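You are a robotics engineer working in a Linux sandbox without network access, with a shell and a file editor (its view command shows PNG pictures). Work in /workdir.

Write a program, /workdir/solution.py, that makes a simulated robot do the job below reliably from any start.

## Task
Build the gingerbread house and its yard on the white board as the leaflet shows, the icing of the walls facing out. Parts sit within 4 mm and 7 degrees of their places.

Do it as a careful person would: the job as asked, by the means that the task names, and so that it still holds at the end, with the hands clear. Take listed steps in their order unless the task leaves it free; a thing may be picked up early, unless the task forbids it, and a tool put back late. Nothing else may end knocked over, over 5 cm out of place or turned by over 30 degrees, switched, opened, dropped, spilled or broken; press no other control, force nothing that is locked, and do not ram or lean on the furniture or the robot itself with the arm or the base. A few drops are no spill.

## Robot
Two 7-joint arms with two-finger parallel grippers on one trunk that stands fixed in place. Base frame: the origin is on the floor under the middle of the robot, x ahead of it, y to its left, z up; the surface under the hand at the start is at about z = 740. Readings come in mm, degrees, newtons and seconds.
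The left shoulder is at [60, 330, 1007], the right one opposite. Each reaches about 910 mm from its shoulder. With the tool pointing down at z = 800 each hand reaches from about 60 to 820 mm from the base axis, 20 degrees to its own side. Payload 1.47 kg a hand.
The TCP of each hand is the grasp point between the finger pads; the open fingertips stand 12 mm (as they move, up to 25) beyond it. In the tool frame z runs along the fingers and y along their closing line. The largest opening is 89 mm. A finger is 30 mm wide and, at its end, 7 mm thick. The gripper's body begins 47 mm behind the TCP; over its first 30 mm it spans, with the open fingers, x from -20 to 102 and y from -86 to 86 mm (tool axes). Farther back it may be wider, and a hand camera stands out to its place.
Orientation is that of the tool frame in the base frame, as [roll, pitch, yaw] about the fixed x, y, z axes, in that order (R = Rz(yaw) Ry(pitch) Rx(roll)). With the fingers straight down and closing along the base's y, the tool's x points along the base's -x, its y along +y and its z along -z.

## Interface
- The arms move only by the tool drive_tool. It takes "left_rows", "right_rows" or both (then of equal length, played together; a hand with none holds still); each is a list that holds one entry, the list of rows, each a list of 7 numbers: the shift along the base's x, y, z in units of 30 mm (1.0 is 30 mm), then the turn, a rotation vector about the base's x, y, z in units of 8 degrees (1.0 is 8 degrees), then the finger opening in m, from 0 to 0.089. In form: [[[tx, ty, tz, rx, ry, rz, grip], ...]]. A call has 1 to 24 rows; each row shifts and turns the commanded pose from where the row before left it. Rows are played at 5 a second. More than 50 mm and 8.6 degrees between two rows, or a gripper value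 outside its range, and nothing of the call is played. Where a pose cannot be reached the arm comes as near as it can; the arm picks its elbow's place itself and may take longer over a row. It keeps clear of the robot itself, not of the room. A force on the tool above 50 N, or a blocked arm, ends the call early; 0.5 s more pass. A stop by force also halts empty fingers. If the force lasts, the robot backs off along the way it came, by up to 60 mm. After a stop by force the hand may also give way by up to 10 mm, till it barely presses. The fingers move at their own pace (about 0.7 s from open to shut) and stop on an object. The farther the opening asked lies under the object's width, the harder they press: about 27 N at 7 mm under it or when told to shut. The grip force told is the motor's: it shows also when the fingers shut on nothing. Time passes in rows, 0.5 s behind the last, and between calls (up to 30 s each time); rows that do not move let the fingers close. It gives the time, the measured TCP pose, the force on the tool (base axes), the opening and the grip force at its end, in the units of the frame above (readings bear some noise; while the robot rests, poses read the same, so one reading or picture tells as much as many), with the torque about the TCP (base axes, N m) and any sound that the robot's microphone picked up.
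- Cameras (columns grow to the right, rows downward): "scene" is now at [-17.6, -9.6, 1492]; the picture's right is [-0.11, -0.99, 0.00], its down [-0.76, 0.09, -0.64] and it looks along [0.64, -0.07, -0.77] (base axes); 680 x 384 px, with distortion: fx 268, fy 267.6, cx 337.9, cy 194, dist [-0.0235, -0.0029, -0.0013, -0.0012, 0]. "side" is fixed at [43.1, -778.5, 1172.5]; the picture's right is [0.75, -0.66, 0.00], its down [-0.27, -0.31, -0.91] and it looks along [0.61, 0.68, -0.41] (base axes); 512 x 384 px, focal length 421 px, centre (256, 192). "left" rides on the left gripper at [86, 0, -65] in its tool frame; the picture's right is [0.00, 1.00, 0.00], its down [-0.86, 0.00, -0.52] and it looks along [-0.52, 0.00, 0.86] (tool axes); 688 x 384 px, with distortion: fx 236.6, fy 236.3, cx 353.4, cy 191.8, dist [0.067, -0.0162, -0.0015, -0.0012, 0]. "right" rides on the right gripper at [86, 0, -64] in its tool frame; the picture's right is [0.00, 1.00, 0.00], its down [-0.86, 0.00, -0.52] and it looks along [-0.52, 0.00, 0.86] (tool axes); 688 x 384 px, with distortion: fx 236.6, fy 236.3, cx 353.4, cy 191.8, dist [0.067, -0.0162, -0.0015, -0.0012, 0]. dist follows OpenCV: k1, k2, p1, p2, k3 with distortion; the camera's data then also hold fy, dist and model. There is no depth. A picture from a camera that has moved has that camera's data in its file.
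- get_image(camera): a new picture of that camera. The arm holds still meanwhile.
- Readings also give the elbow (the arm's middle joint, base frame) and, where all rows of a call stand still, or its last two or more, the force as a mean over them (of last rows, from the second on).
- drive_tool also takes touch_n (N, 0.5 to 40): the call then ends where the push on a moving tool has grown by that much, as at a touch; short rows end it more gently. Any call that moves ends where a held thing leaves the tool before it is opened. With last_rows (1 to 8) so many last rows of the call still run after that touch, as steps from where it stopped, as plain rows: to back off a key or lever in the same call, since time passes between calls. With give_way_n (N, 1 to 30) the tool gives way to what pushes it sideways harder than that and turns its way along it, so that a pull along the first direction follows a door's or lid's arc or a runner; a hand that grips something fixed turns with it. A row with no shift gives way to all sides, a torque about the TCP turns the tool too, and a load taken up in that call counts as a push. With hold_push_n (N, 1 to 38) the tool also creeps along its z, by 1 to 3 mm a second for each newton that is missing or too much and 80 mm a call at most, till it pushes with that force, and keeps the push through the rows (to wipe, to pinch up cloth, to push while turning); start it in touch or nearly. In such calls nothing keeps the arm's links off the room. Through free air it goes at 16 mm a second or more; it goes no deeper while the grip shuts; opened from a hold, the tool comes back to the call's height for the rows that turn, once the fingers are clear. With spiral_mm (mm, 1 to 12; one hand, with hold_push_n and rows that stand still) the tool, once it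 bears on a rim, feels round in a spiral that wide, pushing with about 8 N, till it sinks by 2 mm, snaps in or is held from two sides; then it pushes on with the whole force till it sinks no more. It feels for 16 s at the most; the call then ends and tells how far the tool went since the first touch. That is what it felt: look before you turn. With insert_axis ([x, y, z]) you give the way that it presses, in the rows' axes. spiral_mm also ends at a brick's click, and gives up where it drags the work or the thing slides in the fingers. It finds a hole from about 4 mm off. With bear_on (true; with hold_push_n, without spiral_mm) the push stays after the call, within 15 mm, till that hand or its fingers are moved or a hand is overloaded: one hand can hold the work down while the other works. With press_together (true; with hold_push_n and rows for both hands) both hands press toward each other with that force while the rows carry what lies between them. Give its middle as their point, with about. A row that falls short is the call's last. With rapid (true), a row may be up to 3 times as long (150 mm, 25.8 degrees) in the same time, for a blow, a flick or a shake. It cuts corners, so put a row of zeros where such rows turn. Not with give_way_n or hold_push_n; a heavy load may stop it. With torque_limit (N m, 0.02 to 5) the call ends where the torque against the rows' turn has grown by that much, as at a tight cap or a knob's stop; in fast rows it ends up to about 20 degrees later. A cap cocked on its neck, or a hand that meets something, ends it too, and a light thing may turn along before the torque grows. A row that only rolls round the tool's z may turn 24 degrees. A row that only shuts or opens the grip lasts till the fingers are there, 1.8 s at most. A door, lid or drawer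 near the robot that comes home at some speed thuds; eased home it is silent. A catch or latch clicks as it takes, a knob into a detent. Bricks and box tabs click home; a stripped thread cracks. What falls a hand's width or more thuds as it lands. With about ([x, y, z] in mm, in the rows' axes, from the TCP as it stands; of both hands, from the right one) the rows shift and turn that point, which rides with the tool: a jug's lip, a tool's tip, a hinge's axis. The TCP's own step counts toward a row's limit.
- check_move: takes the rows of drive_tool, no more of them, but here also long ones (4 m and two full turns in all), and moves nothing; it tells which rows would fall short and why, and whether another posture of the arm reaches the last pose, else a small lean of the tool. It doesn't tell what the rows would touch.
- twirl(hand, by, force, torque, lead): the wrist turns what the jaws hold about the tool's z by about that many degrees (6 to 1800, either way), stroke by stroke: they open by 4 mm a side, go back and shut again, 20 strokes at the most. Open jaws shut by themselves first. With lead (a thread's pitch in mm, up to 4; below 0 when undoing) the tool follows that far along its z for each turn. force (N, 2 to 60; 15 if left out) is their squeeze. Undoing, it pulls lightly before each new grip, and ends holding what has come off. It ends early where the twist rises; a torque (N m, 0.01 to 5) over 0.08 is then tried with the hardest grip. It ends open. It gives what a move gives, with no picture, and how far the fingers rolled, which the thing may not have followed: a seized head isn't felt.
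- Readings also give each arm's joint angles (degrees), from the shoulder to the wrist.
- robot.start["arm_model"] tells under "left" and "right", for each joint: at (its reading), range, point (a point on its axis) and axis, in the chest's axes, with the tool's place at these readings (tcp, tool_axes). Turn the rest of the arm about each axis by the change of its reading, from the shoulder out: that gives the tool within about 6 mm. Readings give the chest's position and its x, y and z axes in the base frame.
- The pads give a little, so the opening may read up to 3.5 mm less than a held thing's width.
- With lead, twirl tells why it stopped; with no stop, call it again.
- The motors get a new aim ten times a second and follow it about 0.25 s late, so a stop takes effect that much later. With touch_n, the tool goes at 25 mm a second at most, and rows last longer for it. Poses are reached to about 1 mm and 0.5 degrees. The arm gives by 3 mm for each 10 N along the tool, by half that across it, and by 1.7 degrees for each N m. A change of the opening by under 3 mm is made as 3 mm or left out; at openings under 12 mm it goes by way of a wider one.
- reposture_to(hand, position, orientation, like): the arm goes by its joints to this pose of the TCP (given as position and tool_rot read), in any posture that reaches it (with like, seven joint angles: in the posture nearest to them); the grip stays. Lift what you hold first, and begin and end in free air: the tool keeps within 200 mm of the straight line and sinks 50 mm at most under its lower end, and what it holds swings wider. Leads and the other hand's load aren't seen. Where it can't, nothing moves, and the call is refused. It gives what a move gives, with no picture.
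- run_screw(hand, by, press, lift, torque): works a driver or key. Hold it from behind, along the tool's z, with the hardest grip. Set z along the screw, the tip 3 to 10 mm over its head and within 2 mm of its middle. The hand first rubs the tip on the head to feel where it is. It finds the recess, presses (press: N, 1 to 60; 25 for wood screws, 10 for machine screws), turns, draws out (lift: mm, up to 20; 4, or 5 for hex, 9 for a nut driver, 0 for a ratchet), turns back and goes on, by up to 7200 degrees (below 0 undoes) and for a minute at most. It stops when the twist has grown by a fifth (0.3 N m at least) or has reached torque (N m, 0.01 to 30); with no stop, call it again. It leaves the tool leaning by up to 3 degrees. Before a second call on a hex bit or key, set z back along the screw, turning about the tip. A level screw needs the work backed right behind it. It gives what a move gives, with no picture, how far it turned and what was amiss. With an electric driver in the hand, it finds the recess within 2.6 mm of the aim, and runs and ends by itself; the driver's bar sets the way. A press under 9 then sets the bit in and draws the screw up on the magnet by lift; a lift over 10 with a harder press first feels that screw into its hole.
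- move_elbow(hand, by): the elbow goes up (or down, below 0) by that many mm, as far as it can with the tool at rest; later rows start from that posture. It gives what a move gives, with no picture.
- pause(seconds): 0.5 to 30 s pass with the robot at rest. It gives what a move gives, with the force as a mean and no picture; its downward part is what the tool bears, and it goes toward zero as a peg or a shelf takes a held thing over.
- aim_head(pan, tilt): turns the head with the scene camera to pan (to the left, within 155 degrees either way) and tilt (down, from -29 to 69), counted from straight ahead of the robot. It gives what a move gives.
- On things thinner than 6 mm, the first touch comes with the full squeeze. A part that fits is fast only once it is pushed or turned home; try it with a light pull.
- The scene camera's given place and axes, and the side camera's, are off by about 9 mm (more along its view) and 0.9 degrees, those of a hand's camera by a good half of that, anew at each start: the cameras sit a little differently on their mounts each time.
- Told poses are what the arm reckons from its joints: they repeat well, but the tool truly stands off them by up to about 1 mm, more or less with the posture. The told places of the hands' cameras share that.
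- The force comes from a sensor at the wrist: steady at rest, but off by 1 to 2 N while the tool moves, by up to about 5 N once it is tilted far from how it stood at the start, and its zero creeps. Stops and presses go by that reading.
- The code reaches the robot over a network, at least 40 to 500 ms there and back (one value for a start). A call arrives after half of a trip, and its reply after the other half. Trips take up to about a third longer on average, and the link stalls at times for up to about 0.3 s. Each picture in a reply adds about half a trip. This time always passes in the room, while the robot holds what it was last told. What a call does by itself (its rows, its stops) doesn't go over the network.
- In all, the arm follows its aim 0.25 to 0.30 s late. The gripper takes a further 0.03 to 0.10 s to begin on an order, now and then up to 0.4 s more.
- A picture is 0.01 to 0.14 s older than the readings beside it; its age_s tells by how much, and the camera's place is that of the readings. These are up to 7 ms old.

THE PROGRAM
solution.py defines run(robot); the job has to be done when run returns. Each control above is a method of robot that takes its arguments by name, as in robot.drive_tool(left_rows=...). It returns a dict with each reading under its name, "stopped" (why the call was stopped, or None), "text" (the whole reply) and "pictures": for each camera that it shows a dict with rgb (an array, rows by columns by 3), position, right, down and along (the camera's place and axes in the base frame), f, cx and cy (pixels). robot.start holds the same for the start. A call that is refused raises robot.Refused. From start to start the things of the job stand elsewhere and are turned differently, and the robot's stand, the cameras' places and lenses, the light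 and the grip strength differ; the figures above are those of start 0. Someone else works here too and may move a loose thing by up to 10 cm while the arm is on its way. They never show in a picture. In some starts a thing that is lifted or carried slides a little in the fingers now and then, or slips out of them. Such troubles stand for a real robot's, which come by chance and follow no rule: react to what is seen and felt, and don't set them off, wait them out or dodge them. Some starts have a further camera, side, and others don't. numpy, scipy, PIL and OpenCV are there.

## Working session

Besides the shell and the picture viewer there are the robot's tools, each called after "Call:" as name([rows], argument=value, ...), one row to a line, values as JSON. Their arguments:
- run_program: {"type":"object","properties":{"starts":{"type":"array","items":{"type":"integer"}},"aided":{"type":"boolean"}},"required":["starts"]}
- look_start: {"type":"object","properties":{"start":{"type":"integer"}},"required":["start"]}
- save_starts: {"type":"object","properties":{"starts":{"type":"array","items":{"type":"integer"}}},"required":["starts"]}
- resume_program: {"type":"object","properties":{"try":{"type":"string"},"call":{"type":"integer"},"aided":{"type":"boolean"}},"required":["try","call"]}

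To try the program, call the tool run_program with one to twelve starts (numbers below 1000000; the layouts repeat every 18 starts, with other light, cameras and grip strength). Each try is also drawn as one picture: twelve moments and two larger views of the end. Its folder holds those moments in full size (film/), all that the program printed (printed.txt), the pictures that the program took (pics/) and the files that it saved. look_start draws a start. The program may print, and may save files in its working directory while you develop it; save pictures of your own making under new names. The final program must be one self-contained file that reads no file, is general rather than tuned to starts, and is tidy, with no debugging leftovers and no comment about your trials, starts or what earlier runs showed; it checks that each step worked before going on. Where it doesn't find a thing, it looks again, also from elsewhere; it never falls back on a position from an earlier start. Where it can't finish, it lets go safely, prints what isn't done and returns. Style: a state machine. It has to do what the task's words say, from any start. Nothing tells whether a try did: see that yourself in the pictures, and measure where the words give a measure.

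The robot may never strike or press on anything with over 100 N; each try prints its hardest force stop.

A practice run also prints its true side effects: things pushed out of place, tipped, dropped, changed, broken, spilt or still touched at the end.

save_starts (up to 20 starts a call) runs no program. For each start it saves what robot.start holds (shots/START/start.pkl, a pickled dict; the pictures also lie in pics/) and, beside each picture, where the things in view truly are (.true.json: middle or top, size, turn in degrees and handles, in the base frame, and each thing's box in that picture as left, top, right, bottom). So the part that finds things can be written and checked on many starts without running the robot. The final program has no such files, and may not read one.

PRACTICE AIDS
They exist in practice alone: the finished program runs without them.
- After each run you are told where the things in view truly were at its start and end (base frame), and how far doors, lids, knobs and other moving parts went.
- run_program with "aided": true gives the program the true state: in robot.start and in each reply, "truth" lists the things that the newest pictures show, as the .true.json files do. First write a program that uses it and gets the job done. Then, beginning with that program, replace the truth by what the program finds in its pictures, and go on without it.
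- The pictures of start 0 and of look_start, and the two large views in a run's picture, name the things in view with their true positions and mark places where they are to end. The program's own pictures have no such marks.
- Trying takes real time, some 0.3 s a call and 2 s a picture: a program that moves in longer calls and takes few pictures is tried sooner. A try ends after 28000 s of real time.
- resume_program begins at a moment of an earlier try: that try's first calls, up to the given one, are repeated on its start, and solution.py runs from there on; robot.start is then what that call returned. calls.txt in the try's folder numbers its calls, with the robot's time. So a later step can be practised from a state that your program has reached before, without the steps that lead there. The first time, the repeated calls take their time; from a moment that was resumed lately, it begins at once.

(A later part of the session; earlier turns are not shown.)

```bash
cd /workdir && cat src/30_view.py src/33_fit.py src/35_search.py
```

```text
# ------------------------------------------------------------------ pictures


WEAK_STEP = 0.22
# From and to which hue each colour runs, and between which strengths it begins to count.
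HUES = {Colour.BISCUIT: (36, 61, 0.42, 0.6), Colour.PALE: (60, 74, 0.45, 0.65), Colour.GREEN: (100, 140, 0.25, 0.45),
        Colour.BRICK: (16, 31, 0.55, 0.8), Colour.RED: (3, 16, 0.9, 1.25), Colour.YELLOW: (79, 92, 0.6, 0.95),
        Colour.PURPLE: (-70, -35, 0.25, 0.45), Colour.TRAY: (0, 16, 0.25, 0.4)}


class View:
    """A picture with its camera; for a hand's camera also the tool's pose and opening."""

    def __init__(self, picture, tool=None, opening=0.0, correction=np.eye(4), white=(1, 1, 1)):
        left, _, right = np.linalg.svd(np.array([picture['right'], picture['down'], picture['along']], float).T)
        self.told = frame(picture['position'], left @ right)
        self.pose = self.told @ correction
        self.fingers = [] if tool is None else [(finger_shape(round(opening)), tool)]
        self.focal = np.array([picture['f'], picture.get('fy', picture['f'])], float)
        self.centre = np.array([picture['cx'], picture['cy']]) - 0.4
        self.distortion = np.array(picture.get('dist', np.zeros(5)), float)
        self.rgb = np.float32(picture['rgb'] / np.array(white) * np.mean(white))
        self.size = np.array(self.rgb.shape[1::-1])
        self._cues = {}

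    @property
    def eye(self):
        return self.pose[:3, 3]

    def project(self, points):
        """Pixels of points in the base frame; far outside the picture for what the lens can't see."""
        local = (points - self.eye) @ self.pose[:3, :3]
        depth = np.maximum(local[..., 2], 1e-3)
        x, y = local[..., 0] / depth, local[..., 1] / depth
        k1, k2, p1, p2, k3 = self.distortion
        r = np.minimum(x * x + y * y, 3.2)
        radial = 1 + r * (k1 + r * (k2 + r * k3))
        return np.stack([x * radial + 2 * p1 * x * y + p2 * (r + 2 * x * x),
                         y * radial + 2 * p2 * x * y + p1 * (r + 2 * y * y)], -1) * self.focal + self.centre

    def rays(self, pixels):
        flat = (np.asarray(pixels, float).reshape(-1, 1, 2) - self.centre) / self.focal
        flat = cv2.undistortPoints(flat, np.eye(3), self.distortion)[:, 0]
        return unit(np.c_[flat, np.ones(len(flat))] @ self.pose[:3, :3].T)

    def at_height(self, pixels, z):
        rays = self.rays(pixels)
        return self.eye + rays * ((z - self.eye[2]) / np.minimum(rays[:, 2], -1e-3))[:, None]

    def contains(self, pixels, margin=4):
        return ((pixels > margin) & (pixels < self.size - 1 - margin)).all(-1)

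    def sees(self, points, bodies):
        """Which points are in the picture and hidden neither by the fingers nor by one of the bodies."""
        seen = self.contains(self.project(points))
        for shape, pose in (*bodies, *self.fingers):
            back = inverse(pose)
            seen[seen] = ~shape.hides(apply(back, self.eye), apply(back, points[seen]))
        return seen

    def outline(self, shape, pose, bodies):
        """Indices of the edge samples of a shape that should show."""
        towards = unit(apply(inverse(pose), self.eye) - shape.edge)
        a, b = (towards * shape.normal_a).sum(1), (towards * shape.normal_b).sum(1)
        shown = np.flatnonzero((a * b < 0) | (shape.crease & (np.minimum(a, b) > 0.08)))
        return shown[self.sees(apply(pose, shape.edge[shown]), [(shape, pose), *bodies])]

    def faces(self, shape, pose, bodies):
        """Which of a shape's face samples should show, and their columns and rows."""
        points = apply(pose, shape.skin)
        seen = (unit(apply(inverse(pose), self.eye) - shape.skin) * shape.skin_normal).sum(1) > 0.25
        seen[seen] = self.sees(points[seen], [(shape, pose), *bodies])
        return seen, *np.int32(self.project(points[seen]) + 0.5).T

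    def beside(self, bodies):
        """A mask of the pixels that none of the bodies takes up."""
        mask = np.ones(self.rgb.shape[:2], np.uint8)
        for shape, pose in bodies:
            corners = apply(pose, shape.triangles[:, :3])
            for triangle in self.project(corners[((corners - self.eye) @ self.pose[:3, 2]).min(1) > 10]):
                cv2.fillConvexPoly(mask, np.int32(triangle.clip(-3000, 3000) + 0.5), 0)
        return cv2.erode(mask, np.ones((3, 3), np.uint8))

    def contrast(self):
        """Channels in which a step means much the same in light and in shade."""
        red, green, blue = np.moveaxis(np.sqrt(self.rgb + 10), -1, 0)
        return np.dstack([(red + green + blue) / 3, red - green, (red + green) / 2 - blue])

    def likeness(self):
        """For each pixel, how much it looks like each Colour, from 0 to 1."""
        red, green, blue = np.moveaxis(cv2.GaussianBlur(self.rgb, (0, 0), 0.7) + 4, -1, 0)
        warm, yellow = np.log(red / green), np.log(green / blue)
        hue, vivid = np.degrees(np.arctan2(yellow, warm)), np.hypot(warm, yellow)
        bright = np.maximum(np.maximum(red, green), blue)

        def ramp(value, none, full):
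            return np.clip((value - none) / (full - none), 0, 1)

        maps = np.zeros(self.rgb.shape[:2] + (len(Colour),), np.float32)
        for colour, (low, high, dull, rich) in HUES.items():
            maps[..., colour] = (ramp(hue, low - 4, low) * ramp(hue, high + 4, high) * ramp(vivid, dull, rich)
                                 * ramp(bright, 22, 36))
        maps[..., Colour.WHITE] = ramp(vivid, 0.22, 0.12) * ramp(bright, 70, 110)
        stripes = cv2.blur(maps[..., [Colour.WHITE, Colour.TRAY]], (9, 9)).min(2)
        maps[..., Colour.STRIPED] = ramp(stripes, 0.02, 0.12) * (1 - maps[..., Colour.PALE])
        return maps

    def clear(self):
        """Where the picture isn't taken up by the fingers."""
        mask = self.beside(self.fingers)
        mask[[0, -1]] = mask[:, [0, -1]] = 0
        return mask

    def cues(self, blur):
        """Smoothed maps for searching: the doubled edge direction in two channels, then the colours."""
        if blur not in self._cues:
            smooth = cv2.GaussianBlur(self.contrast, (0, 0), 0.7)
            dx, dy = (cv2.Sobel(smooth, cv2.CV_32F, *order) / 8 for order in ((1, 0), (0, 1)))
            doubled = np.dstack([(dy * dy - dx * dx).sum(2), -2 * (dx * dy).sum(2)])
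            doubled /= (dx * dx + dy * dy).sum(2, keepdims=True) + WEAK_STEP ** 2
            ridges = cv2.GaussianBlur(doubled, (0, 0), blur) - cv2.GaussianBlur(doubled, (0, 0), 2 + 3 * blur)
            self._cues[blur] = np.dstack([ridges * (1.3 + 0.5 * blur), cv2.GaussianBlur(self.likeness, (0, 0), blur / 2)])
        return self._cues[blur]

    def steps(self, pixels, along, reach):
        """The three clearest steps across the direction along at each pixel: offsets and strengths."""
        across = along[:, ::-1] * (-1, 1)
        offsets = np.arange(-reach - 2.5, reach + 2.6, 0.5)
        profile = 0
        for aside in (-1, 0, 1):
            spots = ((pixels + aside * along)[:, None] + across[:, None] * offsets[:, None]).astype(np.float32)
            profile = profile + cv2.remap(self.contrast, spots, None, cv2.INTER_CUBIC, borderMode=cv2.BORDER_REPLICATE)
        slope = np.linalg.norm(gaussian_filter1d(profile, 1.3, axis=1, order=1), axis=2)[:, 4:-4] * 2 / 3
        before, here, after = slope[:, :-2], slope[:, 1:-1], slope[:, 2:]
        peaks = np.where((here >= before) & (here > after), here, 0)
        places = offsets[5:-5] + 0.25 * np.clip((before - after) / np.minimum(before + after - 2 * here, -1e-6), -1, 1)
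        best = np.argsort(-peaks, 1)[:, :3]
        return across, np.take_along_axis(places, best, 1), np.take_along_axis(peaks, best, 1)


# ------------------------------------------------------------------ fitting shapes to pictures

Fit = collections.namedtuple('Fit', 'pose information support samples')


def fit(shape, pose, views, spread, bodies=(), pivot=None, reaches=(4, 2.5, 2)):
    """Moves a shape so that its edges lie on the pictures' edges.

    spread tells how far it may have moved along and about the axes of the pivot (if none is given:
    the base's axes, through its middle); bodies may hide it.
    The result's support is the share of its visible edges that the pictures confirm.
    """
    start = shift(apply(pose, shape.middle)) if pivot is None else pivot
    pose, local = start, inverse(start) @ pose
    prior = np.diag(1 / np.square(np.maximum(spread, 1e-3)))
    nudges = np.array([motion(0.01 * step) for step in np.eye(6)])
    information, agreement = prior, []
    for reach in reaches:
        matches = []
        for view in views:
            shown = view.outline(shape, pose @ local, bodies)
            if len(shown):
                points = apply(local, shape.edge[shown])
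                pixels = view.project(apply(pose, points))
                along = view.project(apply(pose @ local, shape.edge[shown] + shape.along[shown])) - pixels
                across, offsets, strengths = view.steps(pixels, unit(along), reach)
                clarity = strengths ** 2 / (strengths ** 2 + WEAK_STEP ** 2) * strengths / (strengths[:, :1] + 1e-6)
                weight = np.minimum(np.linalg.norm(along, axis=1), 1)
                matches.append((view, points, across, (pixels * across).sum(1)[:, None] + offsets, clarity, weight))
        for width in np.geomspace(reach * 0.6, max(reach * 0.25, 0.6), 4):
            information, pull, agreement = prior.copy(), -prior @ step_between(start, pose), []
            for view, points, across, found, clarity, weight in matches:
                here = (view.project(apply(pose, points)) * across).sum(1)
                slopes = np.array([(view.project(apply(pose @ nudge, points)) * across).sum(1) - here
                                   for nudge in nudges]).T / 0.01
                errors = found - here[:, None]
                trust = clarity * np.exp(-0.5 * (errors / width) ** 2)
                trust *= weight[:, None] / (trust.sum(1, keepdims=True) + 0.3)
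                information += slopes.T @ (slopes * trust.sum(1, keepdims=True))
                pull += slopes.T @ (trust * errors).sum(1)
                agreement.append(np.c_[(clarity * np.exp(-0.5 * errors ** 2)).max(1) * weight, weight])
            pose = pose @ motion(1.3 * np.linalg.solve(information, pull))
    confirmed, samples = np.vstack(agreement).sum(0) if agreement else (0.0, 0.0)
    return Fit(pose @ local, information - prior, float(confirmed / max(samples, 1)), float(samples))


def calibrate(views, fits):
    """Finds how a hand's camera really sits, from the board as it was fitted in several pictures.

    Returns the correction to the told camera pose, the board's pose, and each picture's misfit.
    """
    first = level_pose(fits[0].pose)
    arm_noise = np.diag(np.square([0.3, 0.3, 0.3, 0.08, 0.08, 0.08]))
    scales = [np.linalg.cholesky(np.linalg.inv(np.linalg.inv(found.information + 1e-3 * np.eye(6)) + arm_noise)).T
              for found in fits]

    def board(guess):
        return first @ motion(np.r_[guess[6:9], 0, 0, guess[9]])

    def misfits(guess):
        return np.array([scale @ step_between(board(guess), view.told @ motion(guess[:6]) @ inverse(view.pose) @ found.pose)
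                         for view, found, scale in zip(views, fits, scales)])

    best = least_squares(lambda guess: np.r_[misfits(guess).ravel(), guess[:6] / (6, 6, 12, 1, 1, 1)], np.zeros(10)).x
    return motion(best[:6]), board(best), np.linalg.norm(misfits(best), axis=1)


# ------------------------------------------------------------------ searching pictures for shapes

DICE = np.random.default_rng(0)
Sighting = collections.namedtuple('Sighting', 'pose support colour samples')


def scatter(spread, count):
    """Random small motions; spread gives their sizes along and about the axes."""
    steps = DICE.normal(size=(count, 6)) * spread
    poses = np.tile(np.eye(4), (count, 1, 1))
    poses[:, :3, 3], poses[:, :3, :3] = steps[:, :3], Rotation.from_rotvec(steps[:, 3:], degrees=True).as_matrix()
    return poses


def resemblance(shape, poses, views, blur, count):
    """A quick score for each of many poses, from so many samples of the shape's edges and faces."""
    edge, skin = (np.linspace(0, len(samples) - 1, count).astype(int) for samples in (shape.edge, shape.skin))
    axes, places = transposed(poses[:, :3, :3]), poses[:, None, :3, 3]
    points = np.vstack([shape.edge[edge], shape.edge[edge] + shape.along[edge], shape.skin[skin]]) @ axes + places
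    score = np.zeros(len(poses))
    for view in views:
        eye = ((view.eye - places) @ poses[:, :3, :3])[:, 0]
        a, b, front = (eye @ normals.T > (normals * samples).sum(1) for normals, samples in (
            (shape.normal_a[edge], shape.edge[edge]), (shape.normal_b[edge], shape.edge[edge]),
            (shape.skin_normal[skin], shape.skin[skin])))
        pixels = view.project(points)
        u, v = np.moveaxis(np.clip(pixels + 0.5, 0, view.size - 1).astype(int), -1, 0)
        along = unit(pixels[:, count:-count] - pixels[:, :count])
        cues, clear = view.cues(blur), view.clear[v, u]
        lined = (cues[v[:, :count], u[:, :count], 0] * (2 * along[..., 0] ** 2 - 1)
                 + cues[v[:, :count], u[:, :count], 1] * 2 * along[..., 0] * along[..., 1])
        tinted = cues[v[:, -count:], u[:, -count:], 2 + shape.skin_colour[skin]]
        showing = (a != b) + 0.4 * (a & b & shape.crease[edge])
        score += ((lined - 0.15) * showing * clear[:, :count]).sum(1) / np.maximum(showing.sum(1), 1)
        score += ((tinted - 0.4) * front * clear[:, -count:]).sum(1) / np.maximum(front.sum(1), 1)
    return score


def guesses(shape, views, rests, bodies=(), count=20000):
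    """Poses that put a shape onto pixels of its colour which the bodies don't explain.

    rests are the shape's poses before any turn about the vertical or level shift.
    """
    colour = shape.skin_colour[0]
    weights = [(view.likeness[..., colour] * view.clear * view.beside(bodies)).ravel().astype(float) ** 2 + 1e-9
               for view in views]
    poses = []
    for view, weight in zip(views, weights):
        share = 1 + int(count * weight.sum() / sum(map(np.sum, weights)))
        v, u = np.divmod(DICE.choice(len(weight), share, p=weight / weight.sum()), view.size[0])
        some = scatter((0, 0, 0, 0, 0, 1e4), share) @ np.array(rests)[DICE.integers(len(rests), size=share)]
        spots = shape.skin[DICE.choice(np.flatnonzero(shape.skin_colour == colour), share)]
        spots = np.einsum('nij,nj->ni', some[:, :3, :3], spots) + some[:, :3, 3]
        some[:, :3, 3] += view.at_height(np.c_[u, v], spots[:, 2]) - spots
        poses.append(some)
    poses = np.vstack(poses)
    return poses[(np.abs(poses[:, :2, 3] - (600, 0)) < (400, 800)).all(1)]


def sight(shape, pose, views, spread, bodies=(), pivot=None, reaches=(4, 2.5, 2)):
    """Fits a shape, and tells also how much of it shows its proper colour."""
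    found, tints = fit(shape, pose, views, spread, bodies, pivot, reaches), [np.zeros(0)]
    for view in views:
        seen, u, v = view.faces(shape, found.pose, bodies)
        tints.append(view.likeness[v, u, shape.skin_colour[seen]])
    tints = np.hstack(tints)
    return Sighting(found.pose, found.support, float(tints.sum() / max(len(tints), 1)), found.samples)


def search(shape, poses, views, spread, bodies=(), pivot=None, tries=4):
    """The best sighting that grows out of the given poses; spread and pivot are those of fit."""
    if not len(poses):
        return Sighting(None, 0.0, 0.0, 0.0)
    nearest = min(length(apply(poses[0], shape.middle) - view.eye) for view in views)
    blurs = [6, 3, 1.5] if 240 * shape.radius / nearest > 110 else [3, 1.5, 1]
    for count, keep in ((30, 2500), (100, 400)):
        if len(poses) > keep:
            scores = [resemblance(shape, poses[i:i + 2000], views, blurs[0], count) for i in range(0, len(poses), 2000)]
            poses = poses[np.argsort(-np.hstack(scores))[:keep]]
    corners = np.array([(*shape.low, 1), (*shape.high, 1), (shape.low[0], *shape.high[1:], 1)])
    climbed = []
    while len(poses) and len(climbed) < 3 * tries:
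        pose = poses[0]
        poses = poses[np.linalg.norm(corners @ transposed(poses - pose), axis=2).max(1) > 0.25 * shape.radius + 5]
        for blur, scale in zip(np.repeat(blurs, 3), np.geomspace(1, 0.12, 9)):
            about = shift(apply(pose, shape.middle)) if pivot is None else pivot
            trials = np.vstack([[pose], about @ scatter(np.array(spread) * scale, 60) @ inverse(about) @ pose])
            scores = resemblance(shape, trials, views, blur, 160)
            pose = trials[scores.argmax()]
        climbed.append((scores.max(), pose))
    sightings = []
    for _, pose in sorted(climbed, key=lambda pair: -pair[0]):
        if len(sightings) < tries and all(max(apart(pose, other.pose)) > 4 for other in sightings):
            sightings.append(sight(shape, pose, views, spread, bodies, pivot, (blurs[0] + 1, 3, 2.5, 2)))
    return max(sightings, key=merit)


def merit(sighting):
    return (sighting.support + 0.5 * min(sighting.colour, 0.75)) * sighting.samples / (sighting.samples + 12)
```

```bash
cd /workdir && cat src/40_arm.py src/45_table.py src/50_grasps.py src/55_plan.py
```

```text
# ------------------------------------------------------------------ the arms

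DOWN = frame(axes=np.diag([-1.0, 1.0, -1.0]))
ARM_SPAN = 649.0
WRIST_OFFSET = 76.0
WRIST_TO_TCP = 247.0
LEAST_SPARE = 6.0


def tool_pose(place, yaw, lean=(0, 0, 0)):
    """Fingers down, camera towards yaw + 180 degrees, then leaned by a level rotation vector."""
    return shift(place) @ turn(lean) @ turn(Z * yaw) @ DOWN


class Arm:
    """One arm: its kinematics, its moves and its camera."""

    def __init__(self, robot, side):
        self.robot, self.side = robot, side
        self.sign = 1 if side == 'left' else -1
        model, chest = robot.start['arm_model'][side], np.array(robot.start['chest position'], float)
        self.zero, self.limits = np.array(model['at'], float), np.array(model['range'], float)
        self.pivots, self.axes = np.array(model['point']) + chest, unit(model['axis'])
        self.tool = frame(np.array(model['tcp']) + chest, np.array(model['tool_axes']).T)
        self.shoulder = chest + (60, 330 * self.sign, 0)
        self.home = tool_pose((380, 400 * self.sign, 1000), 180)
        self.read(robot.start)
        self.grip = min(self.opening, 89.0)
        self.correction, self.white = np.eye(4), (1, 1, 1)

    def read(self, reply):
        def reading(name):
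            return np.array(reply[f'{self.side}_{name}'], float)

        self.pose = frame(reading('position'), Rotation.from_euler('xyz', reading('tool_rot'), degrees=True).as_matrix())
        self.force, self.joints = reading('ft_force'), reading('joint angles')
        self.opening, self.squeeze = float(reading('opening')), float(reading('gripper_force'))
        self.stopped = reply['stopped']

    def forward(self, joints):
        moved, pivots, axes = np.eye(4), [], []
        for pivot, axis, angle in zip(self.pivots, self.axes, joints - self.zero):
            pivots.append(apply(moved, pivot))
            axes.append(moved[:3, :3] @ axis)
            moved = shift(pivots[-1]) @ turn(axes[-1] * angle) @ shift(-pivots[-1]) @ moved
        return moved @ self.tool, np.array(pivots), np.array(axes)

    def posture(self, pose):
        """Joint angles for a pose with the elbow up and the arm least twisted."""
        joints = np.array([bearing(pose[:3, 3] - self.shoulder), 0, 0, 90, 0, 80, 0.0])
        for attempt in range(80):
            tool, pivots, axes = self.forward(joints)
            error = np.r_[(pose - tool)[:3, 3] / 300, np.radians(rotation_of(pose @ inverse(tool)))]
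            jacobian = np.c_[np.cross(axes, tool[:3, 3] - pivots) / 300, axes].T
            solver = jacobian.T @ np.linalg.inv(jacobian @ jacobian.T + 1e-4 * np.eye(6))
            change = solver @ error
            if attempt < 60:
                change -= 0.3 * (np.eye(7) - solver @ jacobian) @ np.radians(joints * (0, 0, 1, 0, 1, 0, 0))
            change *= min(1, 0.2 / max(1e-9, np.abs(change).max()))
            joints = np.clip(joints + np.degrees(change), self.limits[:, 0] + 2, self.limits[:, 1] - 2)
        return joints

    def spare_reach(self, poses):
        """By how much the arm could stretch farther at a pose, or at each of many."""
        axis = poses[..., :3, 2]
        wrist = poses[..., :3, 3] - WRIST_TO_TCP * axis - self.shoulder
        along, across = (wrist * axis).sum(-1), np.linalg.norm(np.cross(wrist, axis), axis=-1)
        return ARM_SPAN - np.hypot(along, across - WRIST_OFFSET)

    def strain(self, poses):
        """How awkward a pose is, or each of many; infinite where the arm can't take it."""
        outward = np.einsum('...i,...ij->...j', poses[..., :3, 3] - self.shoulder, poses[..., :3, :3])
        roll = np.degrees(np.abs(np.arctan2(outward[..., 1], outward[..., 0])))
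        lean = np.degrees(np.arccos(np.clip(-poses[..., 2, 2], -1, 1)))
        spare = self.spare_reach(poses)
        strain = (lean / 40) ** 2 + (roll / 140) ** 4 + (np.maximum(45 - spare, 0) / 25) ** 2
        return np.where((spare > LEAST_SPARE) & (roll < 160) & (lean < 66), strain, np.inf)

    def within_reach(self, pose, spare):
        """The pose, drawn towards the shoulder as far as it takes to leave so much spare reach."""
        inward = -direction(bearing(pose[:3, 3] - self.shoulder))
        for _ in range(60):
            if self.spare_reach(pose) < spare:
                pose = shift(6 * inward) @ pose
        return pose

    def split(self, pose):
        """A pose as place, yaw and lean; the yaw is counted so that the wrist never passes its stop."""
        axis = pose[:3, 2]
        lean = unit(np.cross(-Z, axis)) * angle_between(-Z, axis)
        yaw = bearing(-(turn(-lean) @ pose)[:3, 0])
        outward = bearing(pose[:3, 3] - self.shoulder)
        return np.r_[pose[:3, 3], outward + (yaw - outward) % 360, lean]

    def path(self, start, goal, stride, swing=8.0):
        """Poses from start to goal, at most stride mm and swing degrees apart."""
        a, b = self.split(start), self.split(goal)
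        count = int(np.ceil(max(length((b - a)[:3]) / stride, length((b - a)[3:]) / swing, 1e-6)))
        return [tool_pose(c[:3], c[3], c[4:]) for c in np.linspace(a, b, count + 1)[1:]]

    def drive(self, poses, **options):
        rows = [[float(v) for v in np.r_[(b - a)[:3, 3] / 30, rotation_of(b @ inverse(a)) / 8, self.grip / 1000]]
                for a, b in zip([self.pose] + poses, poses)]
        self.read(self.robot.drive_tool(**{f'{self.side}_rows': [rows]}, **options))

    def move(self, *goals, stride=35.0, **options):
        """Drives through the goals; tells whether it got to the end without a stop."""
        poses = []
        for start, goal in zip((self.pose,) + goals, goals):
            poses += self.path(start, goal, stride)
        for first in range(0, len(poses), 24):
            self.drive(poses[first:first + 24], **options)
            if self.stopped or max(apart(self.pose, poses[:first + 24][-1])) > 5:
                return False
        return True

    def settle(self, goal, **options):
        """Moves to a goal and corrects what it missed by."""
        for _ in range(3):
            if not self.move(goal, **options):
                return False
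            distance, angle = apart(self.pose, goal)
            if distance < 0.45 and angle < 0.25:
                break
        return True

        self.grip = float(np.clip(opening, 0, 89))
        self.drive([self.pose] * 2)

    def look(self):
        picture = self.robot.get_image(camera=self.side)['pictures'][self.side]
        return View(picture, self.pose, self.opening, self.correction, self.white)

    def reposture(self, pose):
        """Goes by the joints to a pose in free air, in the posture that leaves the most play."""
        angles = Rotation.from_matrix(pose[:3, :3]).as_euler('xyz', degrees=True)
        try:
            self.read(self.robot.reposture_to(hand=self.side, position=pose[:3, 3].tolist(),
                                              orientation=angles.tolist(), like=self.posture(pose).tolist()))
        except self.robot.Refused:
            return False
        return not self.stopped


# ------------------------------------------------------------------ what is on the table


def tray(front, back):
    """The tray under a rack, in the rack's frame: its floor and its rims."""
    floor, rim = TRAY_FLOOR - RACK_TOP, TRAY_FLOOR - RACK_TOP + 9
    spans = [((-138, 138), (front, back), (floor - 5, floor))]
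    spans += [(x, (front, back), (floor, rim)) for x in ((-138, -132), (132, 138))]
    spans += [((-132, 132), y, (floor, rim)) for y in ((front, front + 6), (back - 6, back))]
    return Shape([(Colour.TRAY, box(*span)) for span in spans], 4.0)


class Thing:
    """Something and where it is believed to be; it rides along with its carrier, if it has one."""

    def __init__(self, name, shape, carrier=None, local=None):
        self.name, self.shape, self.carrier, self.local = name, shape, carrier, local

    @property
    def pose(self):
        under = np.eye(4) if self.carrier is None else self.carrier.pose
        return None if self.local is None or under is None else under @ self.local

    def put(self, pose, carrier=None):
        self.carrier, self.local = carrier, pose if carrier is None else inverse(carrier.pose) @ pose


class Seat(Thing):
    """A place for a part. The part goes in along the seat's z and is guided for the last entry mm."""

    def __init__(self, name, carrier, local, entry):
        super().__init__(name, None, carrier, local)
        self.entry = entry


class Part(Thing):
    def __init__(self, shape, goal, slot=None):
        super().__init__(goal.name, shape, *((slot.carrier, slot.local) if slot else ()))
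        self.goal, self.slot, self.seat = goal, slot, slot

    @property
    def done(self):
        return self.seat is self.goal

    def way_out(self):
        """The shift that frees it from where it stands."""
        return self.seat.pose[:3, 2] * (self.seat.entry + HOVER) if self.seat else Z * HOVER


class Table:
    """Everything that the robot knows of; the parts are listed in the leaflet's order."""

    def __init__(self):
        self.board, self.leaflet = Thing('board', BOARD), Thing('leaflet', LEAFLET)
        self.racks = [Thing('house rack', HOUSE_RACK), Thing('yard rack', YARD_RACK)]
        self.trays = [Thing('tray', tray(*TRAY_SPANS[rack.shape]), rack, np.eye(4)) for rack in self.racks]
        slots = [(shape, Seat('rack', rack, local, -local[2, 3]))
                 for rack in self.racks for shape, local in RACKED[rack.shape]]
        self.parts = []
        for name, shape, place, entry in STEPS:
            slot = next((slot for kind, slot in slots if kind is shape), None)
            slots = [pair for pair in slots if pair[1] is not slot]
            self.parts.append(Part(shape, Seat(name, self.board, place, entry), slot))

    def bodies(self, *without):
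        things = [self.board, self.leaflet, *self.racks, *self.trays, *self.parts]
        return [(thing.shape, thing.pose) for thing in things if thing.pose is not None and thing not in without]

    def floor(self, point):
        """The height of the flat top that lies under a point."""
        tops = [(self.board, TABLE + BOARD_THICKNESS), *((rack, RACK_TOP) for rack in self.racks),
                *((tray, TRAY_FLOOR) for tray in self.trays)]
        for thing, height in tops:
            if thing.pose is not None:
                if box_gap(apply(inverse(thing.pose), point)[:2], thing.shape.low[:2], thing.shape.high[:2]) < 0:
                    return height
        return TABLE

    def load(self, carrier):
        """A carrier with the parts on it as one shape, and the things that make it up."""
        parts = [part for part in self.parts if part.carrier is carrier]
        return assembly(*[(part.shape, part.local) for part in parts], (carrier.shape, np.eye(4))), [carrier, *parts]


class Obstacles:
    """Distances from the hand, or from what it holds, to the bodies and the table."""

    def __init__(self, bodies):
        self.points = np.vstack([apply(pose, shape.cloud) for shape, pose in bodies])
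        self.slabs = []
        for shape, pose in bodies:
            if shape in (BOARD, HOUSE_RACK, YARD_RACK) or shape.skin_colour[0] == Colour.TRAY:
                top = TRAY_FLOOR - RACK_TOP if shape.skin_colour[0] == Colour.TRAY else 0
                self.slabs.append((inverse(pose), shape.low, np.r_[shape.high[:2], top]))

    def above_ground(self, points):
        """The distance of each point from the table and from the flat things on it."""
        gaps = points[..., 2] - TABLE
        for back, low, high in self.slabs:
            gaps = np.minimum(gaps, box_gap(apply(back, points), low, high))
        return gaps

    def hand_gap(self, tool, opening):
        points = apply(inverse(tool), self.points)
        points = points[(np.abs(points - (25, 0, -105)) < (105, 120, 160)).all(1)]
        return min(hand_gap(opening, points), self.above_ground(apply(tool, hand_corners(round(opening)))).min())

    def load_gap(self, shape, pose):
        points = apply(inverse(pose), self.points)
        points = points[(np.abs(points - shape.middle) < (shape.high - shape.low) / 2 + 25).all(1)]
        return min(shape.distance(points), self.above_ground(apply(pose, shape.edge)).min())


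def box_gap(points, low, high):
    beyond = np.maximum(low - points, points - high)
    return np.linalg.norm(np.maximum(beyond, 0), axis=-1) + np.minimum(beyond.max(-1), 0)


# ------------------------------------------------------------------ grasps

# How the jaws can close on each part: the direction, the middle along it, the width, and a cost
# for holds on thin edges, which are for when no other will do.
FLAT = (Y, 0, 7, 0)
TIERS = [FLAT, (X, 0, 43.4, 3), (X, 0, 31, 3)]
HOLDS = {GABLE: [FLAT, (X, 0, 76.4, 3)], WALL: [FLAT, (X, 0, 80, 5)], FENCE: [FLAT, (X, 0, 60, 5)],
         LOWER_TREE: TIERS, UPPER_TREE: TIERS, CANE: [(Y, 0, 7.8, 0), (X, 0, 7.8, 3)],
         CHIMNEY: [(X, 0, 27, 0), (Y, 0, 27, 0)], **{shape: [(Y, 0, 18, 0)] for shape in GUMDROPS.values()},
         ROOF: [(direction(angle), 0, 17, 0) for angle in np.arange(0, 180, 22.5)] + [(X, 5.5, 77, 7)]}
# The turns after which a part is as it was.
SYMMETRIES = {shape: np.array([turn(Z * angle) for angle in np.arange(0, 360, step)])
              for step, shapes in ((360, (GABLE, WALL, ROOF, CANE)), (180, (FENCE, LOWER_TREE, UPPER_TREE, CHIMNEY)),
                                   (22.5, GUMDROPS.values())) for shape in shapes}
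JAW_PLAY = 6.0

Grasps = collections.namedtuple('Grasps', 'tool width contact size back cost')


def open_for(width):
    return min(width + 2 * JAW_PLAY, 89.0)


def shut_for(width):
    """Thin parts take the full squeeze; on the others it would be too hard."""
    return width - 7.0 if width > 10 else 0.0


def pad_places(touching, blocking, near, palm):
    """Where the pads can lie on a part, from its samples as depth and side in the hand's directions.

    touching holds the samples that each of the two pads can meet, blocking those in the way of the fingers.
    Yields the fingertips' side and depth, the middle of the contact, and its size.
    """
    low, high = np.vstack(touching).min(0), np.vstack(touching).max(0)
    steps = np.maximum((high - low) / (12, 9), (1.5, 3.5))
    for side in (low[1] + high[1]) / 2 + steps[1] * np.arange(-4, 5):
        deepest = min(blocking[np.abs(blocking[:, 1] - side) < PAD_HALF_WIDTH + 2, 0].min(initial=np.inf) - 1,
                      near[np.abs(near[:, 1] - side) < 30, 0].min(initial=np.inf) + palm, high[0] + 14)
        for depth in np.arange(deepest, low[0] + 5, -steps[0])[:14]:
            patches = [spots[(np.abs(spots - (depth - 19.5, side)) < (18.5, PAD_HALF_WIDTH - 1)).all(1)]
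                       for spots in touching]
            if min(map(len, patches)) >= 2:
                yield side, depth, np.vstack(patches).mean(0), min(length(patch.std(0)) for patch in patches)


@functools.lru_cache(None)
def grasps_of(shape):
    """Every way to take a part, in the part's frame; back is how far the hand must go to be clear of it."""
    found = []
    for closing, middle, width, cost in HOLDS[shape]:
        beside = shape.cloud @ closing - middle
        touching = [shape.cloud[np.abs(sign * beside - width / 2) < 0.7] for sign in (-1, 1)]
        blocking = shape.cloud[(np.abs(beside) > width / 2 + 0.8) & (np.abs(beside) < open_for(width) / 2 + 9)]
        tip = max(fingertip(width), fingertip(open_for(width)))
        for angle in range(0, 360, 10):
            approach = apply(turn(closing * angle), -Z)
            axes = np.array([approach, np.cross(closing, approach)])
            for side, depth, contact, size in pad_places([points @ axes.T for points in touching], blocking @ axes.T,
                                                         shape.cloud @ axes.T, tip + 40):
                tool = frame(closing * middle + (depth - tip, side) @ axes, np.c_[axes[1], closing, axes[0]])
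                back = max(40, depth - (shape.cloud @ approach).min() + 14)
                found += [(pose, width, closing * middle + contact @ axes, size, back, cost)
                          for pose in (tool, tool @ turn(Z * 180))]
    return Grasps(*map(np.array, zip(*found)))


def weakness(shape, grasps, pose):
    """How insecure each grasp is for a part that stands or lies in this pose."""
    down, lever = -pose[2, :3], shape.skin.mean(0) - grasps.contact
    twist = np.abs((np.cross(lever, down) * grasps.tool[:, :3, 1]).sum(1))
    off_centre = np.abs(((grasps.contact - grasps.tool[:, :3, 3]) * grasps.tool[:, :3, 0]).sum(1))
    top_heavy = np.maximum(6 - lever @ down, 0)
    return grasps.cost / 2 + (8 + 0.4 * twist) / (grasps.size + 0.5) + top_heavy / 25 + off_centre / 40


# ------------------------------------------------------------------ planning

HOVER = 10.0
TRANSIT_GAP = 9.0

Plan = collections.namedtuple('Plan', 'cost arm seat grasp width back pick_turn place_turn')


class End:
    """One end of a transfer: what it costs to have the hand there with each grasp, in each turn of the part."""

    def __init__(self, arm, shape, pose, way_out, obstacles):
        self.grasps, self.way_out, self.obstacles = grasps_of(shape), way_out, obstacles
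        self.tools = (pose @ SYMMETRIES[shape])[:, None] @ self.grasps.tool
        self.backed = self.tools.copy()
        self.backed[..., 3] -= self.tools[..., 2] * self.grasps.back[:, None]
        strain = np.max([arm.strain(tools) for tools in (self.tools, shift(way_out) @ self.tools, self.backed)], axis=0)
        for width in np.unique(self.grasps.width):
            chosen = (self.grasps.width == width) & np.isfinite(strain)
            tips = np.array([(x, y, fingertip(open_for(width)), 1) for x in (-PAD_HALF_WIDTH, PAD_HALF_WIDTH)
                             for y in np.array([-1, 1]) * (open_for(width) / 2 + 7)])
            grounded = obstacles.above_ground((tips @ transposed(self.tools[chosen]))[..., :3]).min(1) <= 1
            strain[chosen] += np.where(grounded, np.inf, 0)
        self.costs = strain + weakness(shape, self.grasps, pose)

    def best(self, index, limit):
        """The least cost of a grasp with the hand's clearance counted in, and the turn that has it."""
        best, opening = (limit, None), open_for(self.grasps.width[index])
        for turned in np.argsort(self.costs[:, index]):
            cost, tool = self.costs[turned, index], self.tools[turned, index]
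            if cost >= best[0]:
                break
            gap = np.inf
            for pose in (tool, tool @ shift(0, 0, -15), tool @ shift(0, 0, -35), shift(self.way_out / 2) @ tool,
                         shift(self.way_out) @ tool, self.backed[turned, index]):
                if cost + crowding(gap) < best[0]:
                    gap = min(gap, self.obstacles.hand_gap(pose, opening))
            if cost + crowding(gap) < best[0]:
                best = (cost + crowding(gap), turned)
        return best


def crowding(gap):
    """The cost of passing so near to something."""
    return 2.0 / gap ** 1.5 if gap > 1 else np.inf


def plan_transfer(arms, shape, source, way_out, seat, obstacles, limit=30.0):
    """The best arm and grasp to take a part from its source pose to a seat, or None."""
    grasps, best = grasps_of(shape), None
    for arm in arms:
        pick = End(arm, shape, source, way_out, obstacles)
        place = End(arm, shape, seat.pose, seat.pose[:3, 2] * (seat.entry + HOVER), obstacles)
        least = pick.costs.min(0), place.costs.min(0)
        for index in np.argsort(least[0] + least[1])[:1500]:
            if least[0][index] + least[1][index] >= limit - 0.1:
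                break
            place_cost, place_turn = place.best(index, limit - least[0][index])
            pick_cost, pick_turn = pick.best(index, limit - place_cost) if place_turn is not None else (0, None)
            tool, width = grasps.tool[index], grasps.width[index]
            if pick_turn is not None and hand_gap(open_for(width), apply(inverse(tool), shape.cloud)) > 0.8:
                limit = pick_cost + place_cost
                best = Plan(limit, arm, seat, tool, width, grasps.back[index], *SYMMETRIES[shape][[pick_turn, place_turn]])
    return best


def plan_route(arm, goal, obstacles, opening, load=None):
    """Waypoints from the arm's pose to a goal, as low as the obstacles allow, or None."""
    def gap(tool):
        least = obstacles.hand_gap(tool, opening)
        return least if load is None else min(least, obstacles.load_gap(load.shape, tool @ load.local))

    def passable(tool):
        needed = min([TRANSIT_GAP] + [end_gap - 1 + 0.1 * length((tool - end)[:3, 3]) for end, end_gap in ends])
        return arm.spare_reach(tool) > LEAST_SPARE - 4 and gap(tool) > needed

    ends = [(end, gap(end)) for end in (arm.pose, goal)]
    routes = [[goal]]
    for rise, pull in sorted(itertools.product((0, 25, 50, 80, 120, 170), (0, 60, 130)), key=sum):
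        height = max(arm.pose[2, 3], goal[2, 3]) + rise
        up, over = (arm.within_reach(shift(0, 0, height - end[2, 3]) @ end, LEAST_SPARE + 4) for end in (arm.pose, goal))
        middle = (arm.split(up) + arm.split(over)) / 2
        middle = tool_pose(middle[:3] - pull * direction(bearing(middle[:3] - arm.shoulder)), middle[3], middle[4:])
        routes.append([up, arm.within_reach(middle, 30), over, goal])
    for route in routes:
        poses = [pose for a, b in zip([arm.pose] + route, route) for pose in arm.path(a, b, 10, 5)]
        if all(passable(pose) for start in range(4) for pose in poses[start::4]):
            return route
    return None


def viewpoints(arm, target, distance, obstacles):
    """Poses of the tool from which its camera sees a spot, each from another side."""
    outward = direction(bearing(target - arm.shoulder))
    for roll, away, aside in ((0, 30, 0), (70, 15, 0), (-70, 15, 0), (0, 12, 25), (0, 0, 0), (0, 12, -25)):
        pose = tool_pose((0, 0, 0), bearing(outward) + 180 + roll, np.cross(outward, Z) * away + outward * aside)
        for farther in range(0, 150, 25):
            placed = arm.within_reach(shift(target - apply(pose, (10, 0, distance + farther))) @ pose, 25)
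            if obstacles.hand_gap(placed, arm.grip) > 35:
                yield placed
                break
```

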